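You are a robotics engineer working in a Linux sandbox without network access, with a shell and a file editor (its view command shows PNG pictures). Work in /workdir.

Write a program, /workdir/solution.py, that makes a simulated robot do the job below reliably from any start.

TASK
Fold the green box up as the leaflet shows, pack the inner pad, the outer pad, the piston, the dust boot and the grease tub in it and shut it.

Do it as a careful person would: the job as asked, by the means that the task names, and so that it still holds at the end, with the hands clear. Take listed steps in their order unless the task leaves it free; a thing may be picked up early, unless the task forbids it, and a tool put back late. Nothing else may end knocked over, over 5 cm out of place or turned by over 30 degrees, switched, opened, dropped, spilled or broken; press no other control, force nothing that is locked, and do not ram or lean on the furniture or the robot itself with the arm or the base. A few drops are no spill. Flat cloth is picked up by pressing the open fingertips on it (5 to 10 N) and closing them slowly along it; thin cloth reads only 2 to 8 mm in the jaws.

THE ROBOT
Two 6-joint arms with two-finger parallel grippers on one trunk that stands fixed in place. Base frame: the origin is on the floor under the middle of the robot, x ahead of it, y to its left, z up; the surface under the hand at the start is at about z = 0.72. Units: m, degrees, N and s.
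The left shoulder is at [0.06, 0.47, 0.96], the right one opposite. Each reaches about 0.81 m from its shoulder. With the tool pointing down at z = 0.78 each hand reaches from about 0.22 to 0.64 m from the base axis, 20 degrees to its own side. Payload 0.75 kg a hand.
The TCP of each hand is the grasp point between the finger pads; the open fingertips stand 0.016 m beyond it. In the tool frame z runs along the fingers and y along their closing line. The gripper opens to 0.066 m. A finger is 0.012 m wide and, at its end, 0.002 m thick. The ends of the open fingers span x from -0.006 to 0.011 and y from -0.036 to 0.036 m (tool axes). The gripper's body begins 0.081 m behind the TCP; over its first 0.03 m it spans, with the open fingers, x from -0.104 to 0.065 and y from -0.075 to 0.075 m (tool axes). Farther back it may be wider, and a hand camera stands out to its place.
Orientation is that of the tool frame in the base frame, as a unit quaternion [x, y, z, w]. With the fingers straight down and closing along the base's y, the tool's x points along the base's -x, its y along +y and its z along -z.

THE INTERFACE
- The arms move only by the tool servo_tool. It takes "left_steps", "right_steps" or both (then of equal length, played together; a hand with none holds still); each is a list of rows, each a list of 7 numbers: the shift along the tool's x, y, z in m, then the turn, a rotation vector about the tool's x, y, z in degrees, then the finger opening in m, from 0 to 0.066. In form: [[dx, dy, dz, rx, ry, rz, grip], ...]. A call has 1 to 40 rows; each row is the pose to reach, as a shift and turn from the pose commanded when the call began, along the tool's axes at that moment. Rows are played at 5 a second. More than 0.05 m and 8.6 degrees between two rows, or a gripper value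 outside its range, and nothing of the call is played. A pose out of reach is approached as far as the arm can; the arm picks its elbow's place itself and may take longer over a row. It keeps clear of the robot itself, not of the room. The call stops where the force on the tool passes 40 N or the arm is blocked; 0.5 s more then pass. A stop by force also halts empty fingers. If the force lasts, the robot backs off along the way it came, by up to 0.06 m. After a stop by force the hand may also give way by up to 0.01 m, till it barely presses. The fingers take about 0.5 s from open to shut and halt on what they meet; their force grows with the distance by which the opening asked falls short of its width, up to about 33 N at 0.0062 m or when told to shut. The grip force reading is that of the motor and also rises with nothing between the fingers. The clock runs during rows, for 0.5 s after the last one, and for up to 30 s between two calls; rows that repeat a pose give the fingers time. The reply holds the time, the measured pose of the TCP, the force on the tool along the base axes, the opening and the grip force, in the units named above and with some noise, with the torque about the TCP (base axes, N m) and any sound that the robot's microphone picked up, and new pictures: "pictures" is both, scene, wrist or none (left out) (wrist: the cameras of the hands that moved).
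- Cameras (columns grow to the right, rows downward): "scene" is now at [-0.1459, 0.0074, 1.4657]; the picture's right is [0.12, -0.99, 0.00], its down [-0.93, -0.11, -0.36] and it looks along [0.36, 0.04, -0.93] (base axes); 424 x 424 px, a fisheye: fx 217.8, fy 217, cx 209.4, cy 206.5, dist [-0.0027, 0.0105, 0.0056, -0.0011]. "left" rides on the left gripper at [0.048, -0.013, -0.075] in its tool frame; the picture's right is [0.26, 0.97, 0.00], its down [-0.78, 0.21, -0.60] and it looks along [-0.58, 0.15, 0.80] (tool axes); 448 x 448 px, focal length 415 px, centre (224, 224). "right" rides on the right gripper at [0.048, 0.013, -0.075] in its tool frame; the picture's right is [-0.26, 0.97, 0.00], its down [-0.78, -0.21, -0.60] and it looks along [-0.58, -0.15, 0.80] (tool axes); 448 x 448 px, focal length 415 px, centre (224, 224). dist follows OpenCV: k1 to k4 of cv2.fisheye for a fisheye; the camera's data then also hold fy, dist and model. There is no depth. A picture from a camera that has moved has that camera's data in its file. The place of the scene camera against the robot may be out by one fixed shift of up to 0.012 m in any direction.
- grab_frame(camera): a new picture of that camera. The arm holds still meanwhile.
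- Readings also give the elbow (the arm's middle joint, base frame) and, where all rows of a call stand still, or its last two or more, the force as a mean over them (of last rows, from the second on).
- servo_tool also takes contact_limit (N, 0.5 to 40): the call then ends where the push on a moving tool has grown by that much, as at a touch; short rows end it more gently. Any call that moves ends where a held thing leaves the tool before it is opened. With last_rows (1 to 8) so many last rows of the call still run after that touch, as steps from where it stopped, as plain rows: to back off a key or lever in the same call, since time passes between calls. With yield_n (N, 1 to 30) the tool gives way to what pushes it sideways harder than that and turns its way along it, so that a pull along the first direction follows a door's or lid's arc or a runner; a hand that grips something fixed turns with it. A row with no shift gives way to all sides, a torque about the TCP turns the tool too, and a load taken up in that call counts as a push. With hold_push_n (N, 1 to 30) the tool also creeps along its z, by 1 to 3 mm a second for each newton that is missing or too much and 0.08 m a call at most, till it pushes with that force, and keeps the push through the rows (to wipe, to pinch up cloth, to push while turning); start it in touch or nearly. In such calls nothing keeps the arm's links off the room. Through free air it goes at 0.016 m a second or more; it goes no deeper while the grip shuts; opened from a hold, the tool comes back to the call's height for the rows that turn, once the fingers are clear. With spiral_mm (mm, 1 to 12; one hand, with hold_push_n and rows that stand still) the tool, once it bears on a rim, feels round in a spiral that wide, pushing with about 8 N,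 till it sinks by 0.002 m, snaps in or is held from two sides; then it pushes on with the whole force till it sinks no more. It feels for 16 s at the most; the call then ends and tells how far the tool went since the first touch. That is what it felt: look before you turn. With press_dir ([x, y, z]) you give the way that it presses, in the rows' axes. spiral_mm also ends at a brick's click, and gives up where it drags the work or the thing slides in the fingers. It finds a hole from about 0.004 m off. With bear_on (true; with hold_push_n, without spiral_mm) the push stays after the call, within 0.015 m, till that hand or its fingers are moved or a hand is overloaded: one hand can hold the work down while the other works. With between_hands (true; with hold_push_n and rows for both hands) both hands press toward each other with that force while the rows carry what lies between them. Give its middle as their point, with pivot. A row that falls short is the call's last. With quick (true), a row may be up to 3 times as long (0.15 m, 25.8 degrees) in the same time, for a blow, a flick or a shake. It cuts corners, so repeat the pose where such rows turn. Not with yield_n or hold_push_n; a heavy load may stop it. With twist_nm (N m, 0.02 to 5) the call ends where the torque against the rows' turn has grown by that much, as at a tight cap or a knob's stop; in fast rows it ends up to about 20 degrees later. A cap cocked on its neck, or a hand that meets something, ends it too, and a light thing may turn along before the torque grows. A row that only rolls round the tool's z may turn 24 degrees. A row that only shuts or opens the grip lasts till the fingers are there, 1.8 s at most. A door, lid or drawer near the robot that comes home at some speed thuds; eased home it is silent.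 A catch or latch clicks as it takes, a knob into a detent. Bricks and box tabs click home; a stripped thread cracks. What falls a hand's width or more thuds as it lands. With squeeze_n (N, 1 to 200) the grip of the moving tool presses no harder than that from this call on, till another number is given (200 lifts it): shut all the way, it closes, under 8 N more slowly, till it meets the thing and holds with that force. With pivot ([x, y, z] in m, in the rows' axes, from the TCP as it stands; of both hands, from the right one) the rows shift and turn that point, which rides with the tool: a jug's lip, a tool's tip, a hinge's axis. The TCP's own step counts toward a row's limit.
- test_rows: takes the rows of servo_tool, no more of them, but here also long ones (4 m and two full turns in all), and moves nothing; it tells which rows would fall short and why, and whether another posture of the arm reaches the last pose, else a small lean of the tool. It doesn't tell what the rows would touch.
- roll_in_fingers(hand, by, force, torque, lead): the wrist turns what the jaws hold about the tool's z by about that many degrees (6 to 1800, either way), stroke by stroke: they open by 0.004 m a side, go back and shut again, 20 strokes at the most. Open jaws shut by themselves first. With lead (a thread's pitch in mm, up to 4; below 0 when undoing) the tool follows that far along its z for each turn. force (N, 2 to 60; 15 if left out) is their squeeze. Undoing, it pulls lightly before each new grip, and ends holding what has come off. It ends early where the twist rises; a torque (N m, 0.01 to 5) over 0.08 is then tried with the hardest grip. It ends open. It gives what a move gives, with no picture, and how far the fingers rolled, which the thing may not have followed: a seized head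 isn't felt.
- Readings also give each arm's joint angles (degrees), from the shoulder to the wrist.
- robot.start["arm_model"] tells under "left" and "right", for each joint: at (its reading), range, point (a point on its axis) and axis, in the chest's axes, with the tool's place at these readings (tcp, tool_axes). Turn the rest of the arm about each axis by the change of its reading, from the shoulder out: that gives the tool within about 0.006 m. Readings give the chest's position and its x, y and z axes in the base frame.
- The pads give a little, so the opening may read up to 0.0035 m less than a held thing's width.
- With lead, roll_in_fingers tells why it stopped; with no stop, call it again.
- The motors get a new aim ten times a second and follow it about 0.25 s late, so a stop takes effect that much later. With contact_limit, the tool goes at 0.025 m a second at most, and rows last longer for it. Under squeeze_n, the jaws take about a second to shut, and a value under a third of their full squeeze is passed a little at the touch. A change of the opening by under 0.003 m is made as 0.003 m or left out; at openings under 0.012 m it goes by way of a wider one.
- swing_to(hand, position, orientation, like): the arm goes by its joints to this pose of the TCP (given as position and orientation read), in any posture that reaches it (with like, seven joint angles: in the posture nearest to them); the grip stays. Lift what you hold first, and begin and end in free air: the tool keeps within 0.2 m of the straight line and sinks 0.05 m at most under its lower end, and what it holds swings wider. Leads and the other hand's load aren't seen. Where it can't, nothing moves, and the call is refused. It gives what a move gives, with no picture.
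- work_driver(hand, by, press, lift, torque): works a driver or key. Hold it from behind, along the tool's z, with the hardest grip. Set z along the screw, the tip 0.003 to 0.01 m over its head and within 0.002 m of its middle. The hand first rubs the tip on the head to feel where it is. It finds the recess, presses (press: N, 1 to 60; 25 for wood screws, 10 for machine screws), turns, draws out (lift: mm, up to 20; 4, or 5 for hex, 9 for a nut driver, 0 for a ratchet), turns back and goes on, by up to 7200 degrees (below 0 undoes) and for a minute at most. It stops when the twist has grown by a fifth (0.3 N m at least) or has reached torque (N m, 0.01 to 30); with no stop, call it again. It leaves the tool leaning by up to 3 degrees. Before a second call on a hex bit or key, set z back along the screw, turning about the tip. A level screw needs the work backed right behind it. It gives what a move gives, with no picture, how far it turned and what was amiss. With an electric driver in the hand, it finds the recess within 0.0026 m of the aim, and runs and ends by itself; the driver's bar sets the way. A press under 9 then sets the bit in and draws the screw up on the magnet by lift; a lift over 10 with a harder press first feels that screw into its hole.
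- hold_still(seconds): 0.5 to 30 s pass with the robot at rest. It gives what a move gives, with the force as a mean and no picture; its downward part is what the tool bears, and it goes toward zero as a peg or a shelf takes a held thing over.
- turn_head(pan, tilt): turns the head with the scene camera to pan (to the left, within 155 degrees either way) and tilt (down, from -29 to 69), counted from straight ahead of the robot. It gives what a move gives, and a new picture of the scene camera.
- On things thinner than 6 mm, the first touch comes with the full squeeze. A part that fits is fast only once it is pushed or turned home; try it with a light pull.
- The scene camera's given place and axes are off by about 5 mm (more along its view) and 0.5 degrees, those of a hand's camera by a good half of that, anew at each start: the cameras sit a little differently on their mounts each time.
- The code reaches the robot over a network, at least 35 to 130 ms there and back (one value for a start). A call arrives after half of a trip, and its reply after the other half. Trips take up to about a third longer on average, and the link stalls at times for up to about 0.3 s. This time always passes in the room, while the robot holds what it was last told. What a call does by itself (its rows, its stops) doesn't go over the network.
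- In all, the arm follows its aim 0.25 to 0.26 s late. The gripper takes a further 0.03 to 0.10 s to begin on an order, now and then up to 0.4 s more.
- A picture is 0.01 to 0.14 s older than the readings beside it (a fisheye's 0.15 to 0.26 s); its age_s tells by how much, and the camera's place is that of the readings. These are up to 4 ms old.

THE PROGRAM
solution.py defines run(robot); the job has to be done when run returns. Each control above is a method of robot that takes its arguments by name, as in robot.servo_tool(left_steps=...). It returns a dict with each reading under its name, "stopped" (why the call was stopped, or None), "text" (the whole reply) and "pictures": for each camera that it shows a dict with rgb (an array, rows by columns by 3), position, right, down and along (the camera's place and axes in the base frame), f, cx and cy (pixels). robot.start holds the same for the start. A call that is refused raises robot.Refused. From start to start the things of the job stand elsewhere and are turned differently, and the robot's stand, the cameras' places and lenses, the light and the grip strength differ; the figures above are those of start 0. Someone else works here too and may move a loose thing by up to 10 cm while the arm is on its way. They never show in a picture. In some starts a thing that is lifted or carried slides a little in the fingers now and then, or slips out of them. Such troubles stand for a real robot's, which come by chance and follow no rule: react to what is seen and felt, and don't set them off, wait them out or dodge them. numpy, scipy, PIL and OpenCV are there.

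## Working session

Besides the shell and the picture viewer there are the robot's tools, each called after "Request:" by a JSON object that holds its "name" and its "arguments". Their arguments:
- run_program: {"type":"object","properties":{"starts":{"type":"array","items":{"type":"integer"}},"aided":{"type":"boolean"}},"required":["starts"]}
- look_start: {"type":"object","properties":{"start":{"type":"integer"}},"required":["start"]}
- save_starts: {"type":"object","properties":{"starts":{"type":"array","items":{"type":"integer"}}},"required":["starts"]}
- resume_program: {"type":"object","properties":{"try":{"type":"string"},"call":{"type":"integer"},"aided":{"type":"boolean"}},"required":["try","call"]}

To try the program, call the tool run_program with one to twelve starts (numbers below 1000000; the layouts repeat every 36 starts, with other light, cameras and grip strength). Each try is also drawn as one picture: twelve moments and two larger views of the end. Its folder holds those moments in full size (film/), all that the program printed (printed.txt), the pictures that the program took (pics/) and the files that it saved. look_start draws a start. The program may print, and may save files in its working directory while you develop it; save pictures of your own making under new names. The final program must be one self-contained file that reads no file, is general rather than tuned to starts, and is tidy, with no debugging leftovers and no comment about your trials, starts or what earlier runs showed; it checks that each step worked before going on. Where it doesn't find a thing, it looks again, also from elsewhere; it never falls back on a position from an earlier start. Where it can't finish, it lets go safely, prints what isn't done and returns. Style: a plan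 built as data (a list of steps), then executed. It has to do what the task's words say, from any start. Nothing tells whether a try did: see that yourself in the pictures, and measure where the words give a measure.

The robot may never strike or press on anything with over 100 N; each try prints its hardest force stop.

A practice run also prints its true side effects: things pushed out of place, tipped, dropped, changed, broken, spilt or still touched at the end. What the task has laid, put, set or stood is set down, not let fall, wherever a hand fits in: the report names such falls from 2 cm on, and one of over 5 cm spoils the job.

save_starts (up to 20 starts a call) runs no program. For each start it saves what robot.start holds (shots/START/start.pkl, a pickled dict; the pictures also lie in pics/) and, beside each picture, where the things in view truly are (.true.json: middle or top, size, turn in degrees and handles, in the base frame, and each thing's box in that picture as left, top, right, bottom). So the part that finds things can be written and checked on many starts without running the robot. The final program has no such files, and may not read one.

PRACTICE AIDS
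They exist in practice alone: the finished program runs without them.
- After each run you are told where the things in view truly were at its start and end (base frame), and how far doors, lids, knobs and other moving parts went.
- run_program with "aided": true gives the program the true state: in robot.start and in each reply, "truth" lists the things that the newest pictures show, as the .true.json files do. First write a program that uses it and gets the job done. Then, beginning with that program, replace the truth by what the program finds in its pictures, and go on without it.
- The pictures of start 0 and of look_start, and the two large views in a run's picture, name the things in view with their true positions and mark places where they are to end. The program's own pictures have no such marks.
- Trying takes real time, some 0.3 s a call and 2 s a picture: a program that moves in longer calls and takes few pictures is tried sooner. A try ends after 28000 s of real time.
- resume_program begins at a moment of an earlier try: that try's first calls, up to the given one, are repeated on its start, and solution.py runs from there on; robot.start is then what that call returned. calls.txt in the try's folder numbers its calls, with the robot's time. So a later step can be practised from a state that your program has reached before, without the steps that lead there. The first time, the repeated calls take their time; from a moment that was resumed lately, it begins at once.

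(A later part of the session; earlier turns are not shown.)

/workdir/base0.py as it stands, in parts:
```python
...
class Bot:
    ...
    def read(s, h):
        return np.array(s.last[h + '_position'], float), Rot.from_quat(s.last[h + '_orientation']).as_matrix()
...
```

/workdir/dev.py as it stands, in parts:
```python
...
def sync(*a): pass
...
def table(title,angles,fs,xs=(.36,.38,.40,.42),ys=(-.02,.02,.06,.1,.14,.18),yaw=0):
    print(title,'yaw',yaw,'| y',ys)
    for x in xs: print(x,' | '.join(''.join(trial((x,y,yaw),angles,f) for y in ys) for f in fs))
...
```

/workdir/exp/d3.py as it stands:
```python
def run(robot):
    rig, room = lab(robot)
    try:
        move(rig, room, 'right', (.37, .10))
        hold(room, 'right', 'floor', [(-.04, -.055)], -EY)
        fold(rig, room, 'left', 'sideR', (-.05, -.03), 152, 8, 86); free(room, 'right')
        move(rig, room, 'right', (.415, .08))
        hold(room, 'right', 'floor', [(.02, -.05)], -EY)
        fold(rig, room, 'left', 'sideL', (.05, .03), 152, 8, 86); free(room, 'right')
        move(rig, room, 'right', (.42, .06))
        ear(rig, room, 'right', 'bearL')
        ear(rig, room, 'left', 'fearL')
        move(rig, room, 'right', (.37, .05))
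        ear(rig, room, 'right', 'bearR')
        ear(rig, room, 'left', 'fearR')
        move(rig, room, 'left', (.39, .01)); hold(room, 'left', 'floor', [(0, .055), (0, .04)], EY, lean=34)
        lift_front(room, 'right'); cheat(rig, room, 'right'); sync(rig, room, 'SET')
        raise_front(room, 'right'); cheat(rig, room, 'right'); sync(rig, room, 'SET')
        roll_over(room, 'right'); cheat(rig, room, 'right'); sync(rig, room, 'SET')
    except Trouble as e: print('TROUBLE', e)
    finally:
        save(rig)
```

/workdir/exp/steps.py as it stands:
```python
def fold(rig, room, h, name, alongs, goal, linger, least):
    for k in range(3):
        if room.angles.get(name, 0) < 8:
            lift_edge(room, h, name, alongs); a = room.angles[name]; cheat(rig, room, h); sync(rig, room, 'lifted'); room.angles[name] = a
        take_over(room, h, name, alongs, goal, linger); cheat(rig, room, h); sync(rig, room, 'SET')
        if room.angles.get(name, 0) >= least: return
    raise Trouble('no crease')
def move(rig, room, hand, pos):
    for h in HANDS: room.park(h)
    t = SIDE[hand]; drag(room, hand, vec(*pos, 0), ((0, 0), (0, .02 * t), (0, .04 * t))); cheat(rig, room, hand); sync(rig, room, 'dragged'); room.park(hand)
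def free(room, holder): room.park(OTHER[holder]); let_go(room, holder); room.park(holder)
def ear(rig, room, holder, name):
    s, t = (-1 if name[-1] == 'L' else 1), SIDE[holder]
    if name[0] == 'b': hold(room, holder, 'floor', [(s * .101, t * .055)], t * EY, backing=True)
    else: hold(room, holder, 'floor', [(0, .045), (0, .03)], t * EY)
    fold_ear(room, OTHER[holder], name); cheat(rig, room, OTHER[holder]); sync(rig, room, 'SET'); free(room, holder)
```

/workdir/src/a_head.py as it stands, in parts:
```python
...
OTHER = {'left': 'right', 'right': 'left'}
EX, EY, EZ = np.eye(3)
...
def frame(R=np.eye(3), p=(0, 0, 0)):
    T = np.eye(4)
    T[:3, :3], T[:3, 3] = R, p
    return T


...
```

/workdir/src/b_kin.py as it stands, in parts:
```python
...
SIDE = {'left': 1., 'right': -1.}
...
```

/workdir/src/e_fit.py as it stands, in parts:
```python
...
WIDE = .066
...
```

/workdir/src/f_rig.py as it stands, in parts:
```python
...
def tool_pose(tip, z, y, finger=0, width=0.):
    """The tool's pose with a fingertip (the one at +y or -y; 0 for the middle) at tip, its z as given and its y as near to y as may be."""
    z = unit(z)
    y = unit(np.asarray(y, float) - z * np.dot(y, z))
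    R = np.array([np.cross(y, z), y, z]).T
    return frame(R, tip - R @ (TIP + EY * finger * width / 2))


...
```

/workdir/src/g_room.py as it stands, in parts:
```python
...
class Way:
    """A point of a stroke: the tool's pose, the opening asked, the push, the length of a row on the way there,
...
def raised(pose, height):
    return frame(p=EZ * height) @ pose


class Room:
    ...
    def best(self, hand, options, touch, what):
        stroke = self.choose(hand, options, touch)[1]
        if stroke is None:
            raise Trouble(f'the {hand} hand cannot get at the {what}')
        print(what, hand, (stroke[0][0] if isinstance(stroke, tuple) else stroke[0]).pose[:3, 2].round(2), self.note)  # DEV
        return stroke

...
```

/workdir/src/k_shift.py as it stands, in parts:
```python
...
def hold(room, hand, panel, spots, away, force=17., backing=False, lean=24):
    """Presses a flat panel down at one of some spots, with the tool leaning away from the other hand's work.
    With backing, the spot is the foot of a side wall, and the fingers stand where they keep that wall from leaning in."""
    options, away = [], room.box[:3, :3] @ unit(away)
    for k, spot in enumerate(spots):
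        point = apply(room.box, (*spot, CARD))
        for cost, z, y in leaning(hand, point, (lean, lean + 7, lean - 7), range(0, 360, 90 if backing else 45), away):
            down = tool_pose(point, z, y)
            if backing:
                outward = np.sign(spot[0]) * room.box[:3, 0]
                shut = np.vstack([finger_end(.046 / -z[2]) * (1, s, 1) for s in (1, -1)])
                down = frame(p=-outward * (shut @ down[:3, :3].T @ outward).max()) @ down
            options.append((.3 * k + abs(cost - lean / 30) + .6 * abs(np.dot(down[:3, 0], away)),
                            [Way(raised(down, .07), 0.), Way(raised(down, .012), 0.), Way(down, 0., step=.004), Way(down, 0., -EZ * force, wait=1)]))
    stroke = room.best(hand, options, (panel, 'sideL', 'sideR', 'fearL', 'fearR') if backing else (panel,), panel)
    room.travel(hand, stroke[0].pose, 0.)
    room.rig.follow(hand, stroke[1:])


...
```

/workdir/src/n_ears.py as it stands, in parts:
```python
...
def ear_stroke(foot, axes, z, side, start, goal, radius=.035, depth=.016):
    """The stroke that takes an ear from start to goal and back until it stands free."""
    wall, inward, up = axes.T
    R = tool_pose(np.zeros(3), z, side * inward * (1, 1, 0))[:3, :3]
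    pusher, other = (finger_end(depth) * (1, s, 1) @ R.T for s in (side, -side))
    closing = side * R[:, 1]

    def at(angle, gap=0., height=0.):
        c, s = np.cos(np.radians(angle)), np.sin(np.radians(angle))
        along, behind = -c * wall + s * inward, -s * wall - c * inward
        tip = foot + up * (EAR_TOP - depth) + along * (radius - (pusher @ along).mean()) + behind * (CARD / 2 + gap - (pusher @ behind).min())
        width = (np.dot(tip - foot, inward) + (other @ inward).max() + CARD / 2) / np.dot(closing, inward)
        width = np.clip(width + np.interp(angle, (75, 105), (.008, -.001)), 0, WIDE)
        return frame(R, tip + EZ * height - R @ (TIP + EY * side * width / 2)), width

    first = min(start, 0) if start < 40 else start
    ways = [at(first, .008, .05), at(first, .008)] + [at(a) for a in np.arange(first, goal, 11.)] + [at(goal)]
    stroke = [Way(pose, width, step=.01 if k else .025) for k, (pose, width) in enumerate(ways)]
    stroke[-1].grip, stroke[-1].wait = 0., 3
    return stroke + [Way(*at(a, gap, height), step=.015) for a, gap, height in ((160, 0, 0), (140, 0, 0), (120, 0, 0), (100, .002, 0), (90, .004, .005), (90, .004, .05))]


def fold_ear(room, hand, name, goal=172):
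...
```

Request:
{"name": "resume_program", "arguments": {"try": "031_start34", "call": 126, "aided": true}}

```text
start 34: the program ran to its end; ended at 591 s after 167 calls; force stops 6, the hardest at 44 N; side effects: pad box is still touched; picture: runs/047_start34/film.png
truly, at the start (base frame, m): green box middle [0.419, 0.02, 0.721], turned -4.0 degrees; inner pad middle [0.285, -0.14, 0.728], turned -55.0 degrees; green box inside top [0.419, 0.022, 0.723], turned -4.0 degrees; outer pad middle [0.587, -0.21, 0.728], turned -152.0 degrees; piston middle [0.32, -0.273, 0.733], turned 165.0 degrees; dust boot middle [0.4, -0.21, 0.728], turned -4.0 degrees; grease tub middle [0.615, -0.116, 0.732], turned -122.0 degrees; green box back wall middle [0.426, 0.12, 0.721], turned to -0.0 degrees (shut 90.0, open 0.0); green box left side middle [0.293, 0.028, 0.721], turned to 0.0 degrees (shut 90.0, open 0.0); green box front wall middle [0.412, -0.081, 0.721], turned to -0.0 degrees (shut 90.0, open 0.0); green box right side middle [0.544, 0.011, 0.721], turned to 0.0 degrees (shut 90.0, open 0.0); green box left back ear middle [0.3, 0.128, 0.721], turned to 0.0 degrees (shut 90.0, open 0.0); green box right back ear middle [0.551, 0.111, 0.721], turned to 0.0 degrees (shut 90.0, open 0.0); green box wall top middle [0.41, -0.108, 0.721], turned to -0.0 degrees (shut 90.0, open 0.0); green box lid middle [0.432, 0.216, 0.721], turned to 0.0 degrees (shut 90.0, open 0.0); green box left front ear middle [0.286, -0.074, 0.721], turned to -0.0 degrees (shut 90.0, open 0.0)
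truly, at the end (base frame, m): green box middle [0.395, 0.011, 0.721], turned -11.0 degrees; inner pad middle [0.284, -0.19, 0.728], turned -43.0 degrees; green box inside top [0.395, 0.012, 0.723], turned -11.0 degrees; outer pad middle [0.587, -0.21, 0.728], turned -152.0 degrees; piston middle [0.32, -0.273, 0.733], turned 165.0 degrees; dust boot middle [0.4, -0.21, 0.728], turned -4.0 degrees; grease tub middle [0.615, -0.116, 0.732], turned -122.0 degrees; green box back wall middle [0.414, 0.11, 0.722], turned to 0.0 degrees (shut 90.0, open 0.0); green box inner wall middle [0.376, -0.086, 0.788], turned to 46.9 degrees (shut 90.0, open 0.0); green box wall top middle [0.374, -0.094, 0.763], turned to 15.1 degrees (shut 90.0, open 0.0); green box front wall middle [0.377, -0.079, 0.741], turned to 52.9 degrees (shut 90.0, open 0.0); green box right front ear middle [0.455, -0.075, 0.749], turned to 91.2 degrees (shut 90.0, open 0.0); green box right side middle [0.497, -0.009, 0.745], turned to 82.8 degrees (shut 90.0, open 0.0); green box left side middle [0.292, 0.031, 0.745], turned to 82.2 degrees (shut 90.0, open 0.0); green box lid middle [0.433, 0.203, 0.722], turned to -0.0 degrees (shut 90.0, open 0.0); green box left lid wing middle [0.32, 0.229, 0.722], turned to 0.4 degrees (shut 90.0, open 0.0)
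truly, parts that move: green box back wall turns from 90 (shut) to 0 (open) degrees: -0 at the start, -0 to 0.2 on the way, 0 at the end; green box left side turns from 90 (shut) to 0 (open) degrees: 0 at the start, 0 to 153 on the way, 82.2 at the end; green box front wall turns from 90 (shut) to 0 (open) degrees: -0 at the start, -0.2 to 96.2 on the way, 52.9 at the end; green box right side turns from 90 (shut) to 0 (open) degrees: 0 at the start, 0 to 147.8 on the way, 82.8 at the end; green box left back ear turns from 90 (shut) to 0 (open) degrees: 0 at the start, -52.8 to 172 on the way, 90.6 at the end; green box right back ear turns from 90 (shut) to 0 (open) degrees: 0 at the start, -31.8 to 172 on the way, 90.7 at the end; green box wall top turns from 90 (shut) to 0 (open) degrees: -0 at the start, -0.1 to 35.5 on the way, 15.1 at the end; green box lid turns from 90 (shut) to 0 (open) degrees: 0 at the start, -0.2 to 0 on the way, -0 at the end
69 front 44 inner 6 sideL 72 top 17 | 394 11 721 y-11 t0
280 scoop      tip 1 -119 27.9 miss 1.5 3.3 0.1 F -2 -13 17 w 2.2 g 21 | fearL 54 front -0 inner 93 sideL 73 top 21 | 394 11 721 y-11 t0
281 scoop      tip 1 -142 94.8 miss 1.0 0.8 -0.2 F 7 12 -7 w 40.0 g 0 | fearL 49 front 12 inner 47 top 15 | 394 11 721 y-11 t0
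282 SET        |  | 394 11 721 y-11 t0
inner wall right [-0.02  0.58 -0.81] cost 0.45 slack 14 gap 16 q [ 29.  23. 123.  66.  34. -18.]
284 roll       tip -0 -76 58.2 miss -0.1 0.4 4.2 F -7 -13 6 w 17.6 g 0 | fearL 93 front 82 inner 52 top 19 | 394 10 721 y-11 t0
285 roll       tip 0 -66 52.4 miss 0.0 0.3 3.9 F -8 -17 13 w 27.5 g 0 | fearL 110 fearR 124 front 92 inner 54 sideR 86 top 22 | 394 10 721 y-11 t0
286 roll       tip 0 -62 54.4 miss 0.4 1.8 16.8 F -13 -26 28 w 25.9 g 0 | fearL 119 fearR 135 front 96 sideR 79 top 25 | 394 11 721 y-11 t0
stopped: stopped in row 2 (right hand): the force on the tool passed its limit at 40 N (the readings are from after the stop); the commanded pose is now the measured one []
287 roll       tip 1 -63 55.0 miss 0.0 0.0 0.0 F 7 9 7 w 26.2 g 0 | fearR 131 top 26 | 394 11 721 y-11 t0
stopped: stopped in row 5 (right hand): the force on the tool passed its limit at 40 N (the readings are from after the stop); the commanded pose is now the measured one []
288 roll       tip 0 -58 56.3 miss 0.0 0.0 0.0 F 7 13 6 w 16.0 g 0 | fearR 125 top 28 | 395 11 721 y-11 t0
stopped: stopped in row 5 (right hand): the force on the tool passed its limit at 40 N (the readings are from after the stop); the commanded pose is now the measured one []
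289 roll       tip 0 -57 56.5 miss 0.0 0.0 0.0 F 7 13 6 w 14.7 g 0 | fearR 124 front 95 inner 56 sideR 78 | 395 11 721 y-11 t0
stopped: stopped in row 3 (right hand): the force on the tool passed its limit at 41 N (the readings are from after the stop); the commanded pose is now the measured one []
290 roll       tip 1 -55 55.9 miss 0.0 0.0 0.0 F 8 14 6 w 0.0 g 0 | fearL 114 fearR 118 front 94 inner 58 sideR 79 top 29 | 395 11 721 y-11 t0
stopped: stopped in row 4 (right hand): the force on the tool passed its limit at 44 N (the readings are from after the stop); the commanded pose is now the measured one []
291 roll       tip 1 -54 55.6 miss 0.0 0.0 0.0 F 4 6 4 w 0.0 g 0 | top 30 | 395 11 721 y-11 t0
292 roll       tip 0 -77 96.4 miss 0.1 -3.6 -6.4 F -0 -0 -9 w 30.1 g 0 | fearL 82 fearR 91 front 53 inner 47 sideR 83 top 15 | 395 11 721 y-11 t0
293 SET        |  | 395 11 721 y-11 t0
```

```bash
cd /workdir; grep -v "^floor" runs/047_*/printed.txt | cut -c1-150 | head -52
```

```text
132 dragged    | sideR 1 | 372 97 721 y0 t0
sideR left [-0.06  0.   -1.  ] cost 0.22 slack 13 gap 18 q [ 35.  50.  60.   4.  72. -57.]
141 work       tip 114 59 14.1 miss -0.0 8.8 -2.3 F 19 -10 -1 w 49.6 g 4 | sideR 33 | 368 100 721 y2 t0
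143 lifted     | sideR 11 | 368 100 721 y2 t0
sideR left [-0.09 -0.   -1.  ] cost 0.09 slack 14 gap 25 q [ 35.  51.  60.   5.  72. -56.]
149 work       tip 41 50 27.1 miss 3.0 -0.1 4.6 F 9 -5 14 w 65.9 g 1 | bearR -4 fearR -4 sideR 137 | 366 102 721 y3 t0
154 held       tip 37 50 22.6 miss -0.8 0.1 0.1 F 9 -5 14 w 65.9 g 0 | bearR -32 fearR -32 sideR 148 | 366 102 721 y3 t0
156 SET        | bearR -13 fearR -13 sideR 86 | 366 102 721 y3 t0
165 dragged    | sideR 86 | 411 80 722 y5 t0
sideL left [ 0.06  0.   -1.  ] cost 0.02 slack 25 gap 18 q [ 58.  27. 105.  -2.  47. -26.]
172 work       tip -112 52 13.5 miss 1.1 2.3 -3.2 F -14 11 15 w 44.8 g 0 | sideL 3 | 411 80 721 y5 t0
174 lifted     |  | 411 80 721 y5 t0
sideL left [ 0.09  0.01 -1.  ] cost 0.00 slack 28 gap 12 q [ 59.  28. 106.  -4.  44. -22.]
178 work       tip -38 48 26.6 miss -0.4 -2.0 4.1 F -10 10 14 w 65.9 g 0 | bearL -4 fearL -4 sideL 137 | 418 80 721 y3 t0
183 held       tip -36 48 24.0 miss 1.7 -2.1 1.5 F -7 1 12 w 65.9 g 1 | bearL -19 fearL -19 sideL 143 | 418 80 721 y3 t0
185 SET        | bearL -5 fearL -5 sideL 84 | 418 80 721 y3 t0
sideL left [ 0.09  0.   -1.  ] cost 0.00 slack 32 gap 14 q [ 53.  26. 100.  -3.  51. -32.]
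190 work       tip -40 51 26.0 miss -1.8 0.7 3.6 F -15 18 17 w 65.9 g 1 | bearL -20 fearL -20 sideL 144 | 418 80 721 y3 t0
195 held       tip -36 51 21.7 miss 1.3 0.8 -0.8 F -6 6 11 w 65.9 g 0 | bearL -53 fearL -53 sideL 153 | 418 80 721 y3 t0
197 SET        | bearL -26 fearL -26 sideL 91 | 418 80 721 y3 t0
206 dragged    |  | 421 60 722 y3 t0
bearL left [ 0.01 -0.28 -0.96] cost 1.51 slack 13 gap 16 q [ 50.  16. 122.  21.  30. -54.]
211 bearL      tip -97 97 29.5 miss -1.7 -0.6 -1.6 F -10 9 4 w 32.6 g 0 | bearL 61 sideL 89 | 421 60 721 y3 t0
212 bearL      tip -95 43 29.1 miss 2.8 5.7 -2.1 F -6 18 5 w 6.7 g 15 | bearL 172 | 424 57 721 y1 t0
214 SET        | bearL 91 sideL 83 | 424 57 721 y1 t0
fearL right [-0. -0. -1.] cost 0.52 slack 17 gap 22 q [ 63.  36.  85.   0.  58. -26.]
221 fearL      tip -102 -104 32.8 miss -2.3 -1.8 -0.8 F -10 -15 4 w 30.7 g 0 | fearL 44 sideL 92 | 425 57 721 y1 t0
stopped: stopped in row 9 (right hand): the force on the tool passed its limit at 40 N (the readings are from after the stop); the commanded pose is n
222 fearL      tip -86 -70 30.7 miss 0.0 0.0 0.0 F 8 13 -1 w 36.2 g 0 | fearL 92 | 430 66 721 y-2 t0
224 SET        | fearL 50 | 427 76 721 y-8 t0
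236 dragged    | sideL 91 | 375 47 721 y-12 t0
bearR left [-0.06 -0.27 -0.96] cost 1.48 slack 13 gap 23 q [ 30.  52.  56.  19.  67. 102.]
242 bearR      tip 97 91 34.6 miss 1.7 2.2 1.0 F 11 -2 -6 w 36.8 g 0 | bearR 68 sideR 91 | 375 47 721 y-12 t0
243 bearR      tip 102 41 34.4 miss 0.9 4.6 2.7 F -24 16 6 w 7.4 g 15 | bearR 172 sideR 87 | 376 47 721 y-12 t0
245 SET        | bearR 91 sideR 86 | 376 47 721 y-12 t0
fearR right [-0.04  0.42 -0.91] cost 1.25 slack 14 gap 33 q [ 35.  45.  72.  28.  52. -57.]
252 fearR      tip 95 -90 29.9 miss 1.7 -2.8 -0.9 F -10 -15 5 w 39.0 g 0 | sideR 88 | 376 48 721 y-12 t0
253 fearR      tip 102 -41 30.5 miss 2.0 -4.8 -0.6 F -14 -23 6 w 6.7 g 15 | sideR 84 | 376 48 721 y-12 t0
255 SET        | sideR 87 | 376 48 721 y-12 t0
264 dragged    | fearR 91 | 392 10 721 y-11 t0
inner wall right [ 0.01  0.07 -1.  ] cost 0.04 slack 25 gap 40 q [47. 29. 99.  3. 47. 58.]
270 work       tip -0 -124 33.5 miss -0.1 -1.5 -2.0 F -7 -25 9 w 65.9 g 0 | inner 17 sideL 88 top 36 | 394 11 721 y-11 t0
272 SET        | inner 2 top 12 | 394 11 721 y-11 t0
front wall right [ 0.12  0.58 -0.81] cost 0.43 slack 12 gap 42 q [ 34.  19. 126.  74.  24. -20.]
278 scoop      tip -0 -73 95.8 miss -0.2 -1.8 1.9 F -7 -12 4 w 30.4 g 1 | fearL 80 front 68 inner 10 sideL 67 top 27 | 394 11 721 y-11 t0
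279 scoop      tip 2 -125 66.2 miss 1.6 0.6 3.6 F 9 11 -1 w 1.9 g 21 | fearL 69 front 44 inner 6 sideL 72 top 17 | 394 11 721 y-11 t0
280 scoop      tip 1 -119 27.9 miss 1.5 3.3 0.1 F -2 -13 17 w 2.2 g 21 | fearL 54 front -0 inner 93 sideL 73 top 21 | 394 11 721 y-11 t0
281 scoop      tip 1 -142 94.8 miss 1.0 0.8 -0.2 F 7 12 -7 w 40.0 g 0 | fearL 49 front 12 inner 47 top 15 | 394 11 721 y-11 t0
282 SET        |  | 394 11 721 y-11 t0
inner wall right [-0.02  0.58 -0.81] cost 0.45 slack 14 gap 16 q [ 29.  23. 123.  66.  34. -18.]
284 roll       tip -0 -76 58.2 miss -0.1 0.4 4.2 F -7 -13 6 w 17.6 g 0 | fearL 93 front 82 inner 52 top 19 | 394 10 721 y-11 t0
285 roll       tip 0 -66 52.4 miss 0.0 0.3 3.9 F -8 -17 13 w 27.5 g 0 | fearL 110 fearR 124 front 92 inner 54 sideR 86 top 22 | 394 10 721 y-11 t0
```

```bash
cd /workdir
python3 - <<'E'
s=open('/workdir/src/k_shift.py').read()
s=s.replace('''            down = tool_pose(point, z, y)
            if backing:''','''            down = over = tool_pose(point, z, y)
            if backing:''')
s=s.replace('''outward).max()) @ down
''','''outward).max()) @ down
                over = frame(p=-outward * .012) @ down
''')
s=s.replace("[Way(raised(down, .07), 0.), Way(raised(down, .012), 0.), Way(down, 0., step=.004), Way(down, 0., -EZ * force, wait=1)]))\n    stroke = room.best(hand, options, (panel, 'sideL'","[Way(raised(over, .07), 0.), Way(raised(over, .025), 0.), Way(raised(down, .008), 0., step=.012), Way(down, 0., step=.004),\n                             Way(down, 0., -EZ * force, wait=1)]))\n    stroke = room.best(hand, options, (panel, 'sideL'")
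s=s.replace("(panel, 'sideL', 'sideR', 'fearL', 'fearR') if backing","(panel, 'sideL', 'sideR') if backing")
open('/workdir/src/k_shift.py','w').write(s)
s=open('/workdir/src/n_ears.py').read()
s=s.replace("def at(angle, gap=0., height=0.):","def at(angle, gap=0., height=0., tighter=0.):")
s=s.replace("(.008, -.001)), 0, WIDE)","(.008, -.001)) - tighter, 0, WIDE)")
s=s.replace("[at(a) for a in np.arange(first, goal, 11.)]","[at(a, 0, np.interp(a, (40, 110), (-.004, 0))) for a in np.arange(first, goal, 11.)]")
s=s.replace("ways = [at(first, .008, .05), at(first, .008)]","ways = [at(first, .008, .05), at(first, .008, -.004)]")
open('/workdir/src/n_ears.py','w').write(s)
s=open('/workdir/exp/steps.py').read()
a=s.index('def ear(')
s=s[:a]+'''def ear(rig, room, holder, name):
    s, t = (-1 if name[-1] == 'L' else 1), SIDE[holder]
    hold(room, holder, 'floor', [(s * .1045, t * y) for y in (.055, .04, .028, .015)], t * EY, backing=True)
    room.angles['side' + name[-1]] = 84
    fold_ear(room, OTHER[holder], name); cheat(rig, room, OTHER[holder]); sync(rig, room, 'SET'); free(room, holder); cheat(rig, room); sync(rig, room, 'free')
'''
open('/workdir/exp/steps.py','w').write(s)
E
cat > /tmp/t.py <<'E'
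from dev import *
exec(open('exp/steps.py').read())
cheat=lambda *a:None
def f(holder,name,**more):
    def g(room): room.angles.update(more); ear(room.rig,room,holder,name)
    return g
A=dict(sideL=93,sideR=93,bearL=-35,bearR=-35,fearL=-35,fearR=-35)
table('bearL fearL(2nd) | fearL bearL(2nd)',A,[f('right','bearL'),f('left','fearL',bearL=90),f('left','fearL'),f('right','bearL',fearL=90)],xs=(.40,.42,.44),ys=(0,.04,.08))
table('R',A,[f('right','bearR'),f('left','fearR',bearR=90),f('left','fearR'),f('right','bearR',fearR=90)],xs=(.33,.35,.37,.39),ys=(0,.04,.08))
E
time python3 /tmp/t.py
```

```text
bearL fearL(2nd) | fearL bearL(2nd) yaw 0 | y (0, 0.04, 0.08)
0.4   6.1  6.1  6.1 |   6.1  6.1  6.1 |   6.1  6.1  6.1 |   6.1  6.1  6.1
0.42   3.8  3.8  3.3 |   3.8  3.8  3.8 |   3.8  3.8  3.8 |   3.8  3.8  3.3
0.44   3.8  3.5  3.8 |   3.8  3.8  3.8 |   3.8  3.8  3.8 |   3.8  3.5  3.8
R yaw 0 | y (0, 0.04, 0.08)
0.33   2.8  3.4  -   |   2.8  2.8  3.3 |   2.8  2.8  3.3 |   2.8  3.4  -  
0.35   2.8  4.1  -   |   2.8  3.3  3.8 |   2.8  3.3  3.8 |   2.8  -    -  
0.37   3.7  4.9  8.2 |   3.7  3.7  4.4 |   3.7  3.7  4.4 |   3.7  -    8.7
0.39   4.8  -    -   |   4.8  4.0  5.2 |   4.8  4.0  5.2 |   4.8  -    -  
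real	0m52.762s
user	0m52.735s
sys	0m0.132s
```

```bash
cd /workdir; ls; wc -l src/*.py exp/devkit.py exp/steps.py exp/d3.py dev.py; cat build.sh
```

```text
__pycache__
base0.py
build.sh
bundle.py
cal4.pkl
calfit.py
dev.py
errfit.py
exp
geo.py
old
pics
rect.py
runs
shots
solution.py
src
start0
tab.py
tipfit.py
top.py
v
   61 src/a_head.py
   51 src/b_kin.py
   47 src/c_model.py
  147 src/d_see.py
  145 src/e_fit.py
  291 src/f_rig.py
  163 src/g_room.py
  111 src/k_shift.py
  133 src/m_crease.py
   51 src/n_ears.py
  103 src/o_front.py
   99 exp/devkit.py
   16 exp/steps.py
   22 exp/d3.py
   84 dev.py
 1524 total
#!/bin/bash
# build.sh exp/X.py [RUN CKPTNAME|CALL]
cd /workdir; cat src/[a-y]_*.py exp/devkit.py > solution.py
if [ -n "$2" ]; then python3 - $2 $3 >> solution.py <<'P'
import sys,glob,zlib,base64,pickle
f=glob.glob(f'/workdir/runs/{int(sys.argv[1]):03d}_*')[0]
if sys.argv[2].isdigit() or sys.argv[2]=='last':
    L=[e for e in pickle.load(open(f+'/log.pkl','rb')) if 'reply' in e and (sys.argv[2]=='last' or e['n']<=int(sys.argv[2]))]; e=L[-1]
    b=pickle.dumps(dict(n=e['n'],arms=e['arms'],scene_error=e['scene_error'],state=pickle.loads(e['state'])))
else: b=open(f'{f}/ck_{sys.argv[2]}.pkl','rb').read()
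print('RESUME =',repr(base64.b64encode(zlib.compress(b)).decode())); print('try',f.split('/')[-1],'call',pickle.loads(b)['n'],file=sys.stderr)
P
else echo 'RESUME = None' >> solution.py; fi
cat exp/steps.py $1 >> solution.py; python3 -m py_compile solution.py
```

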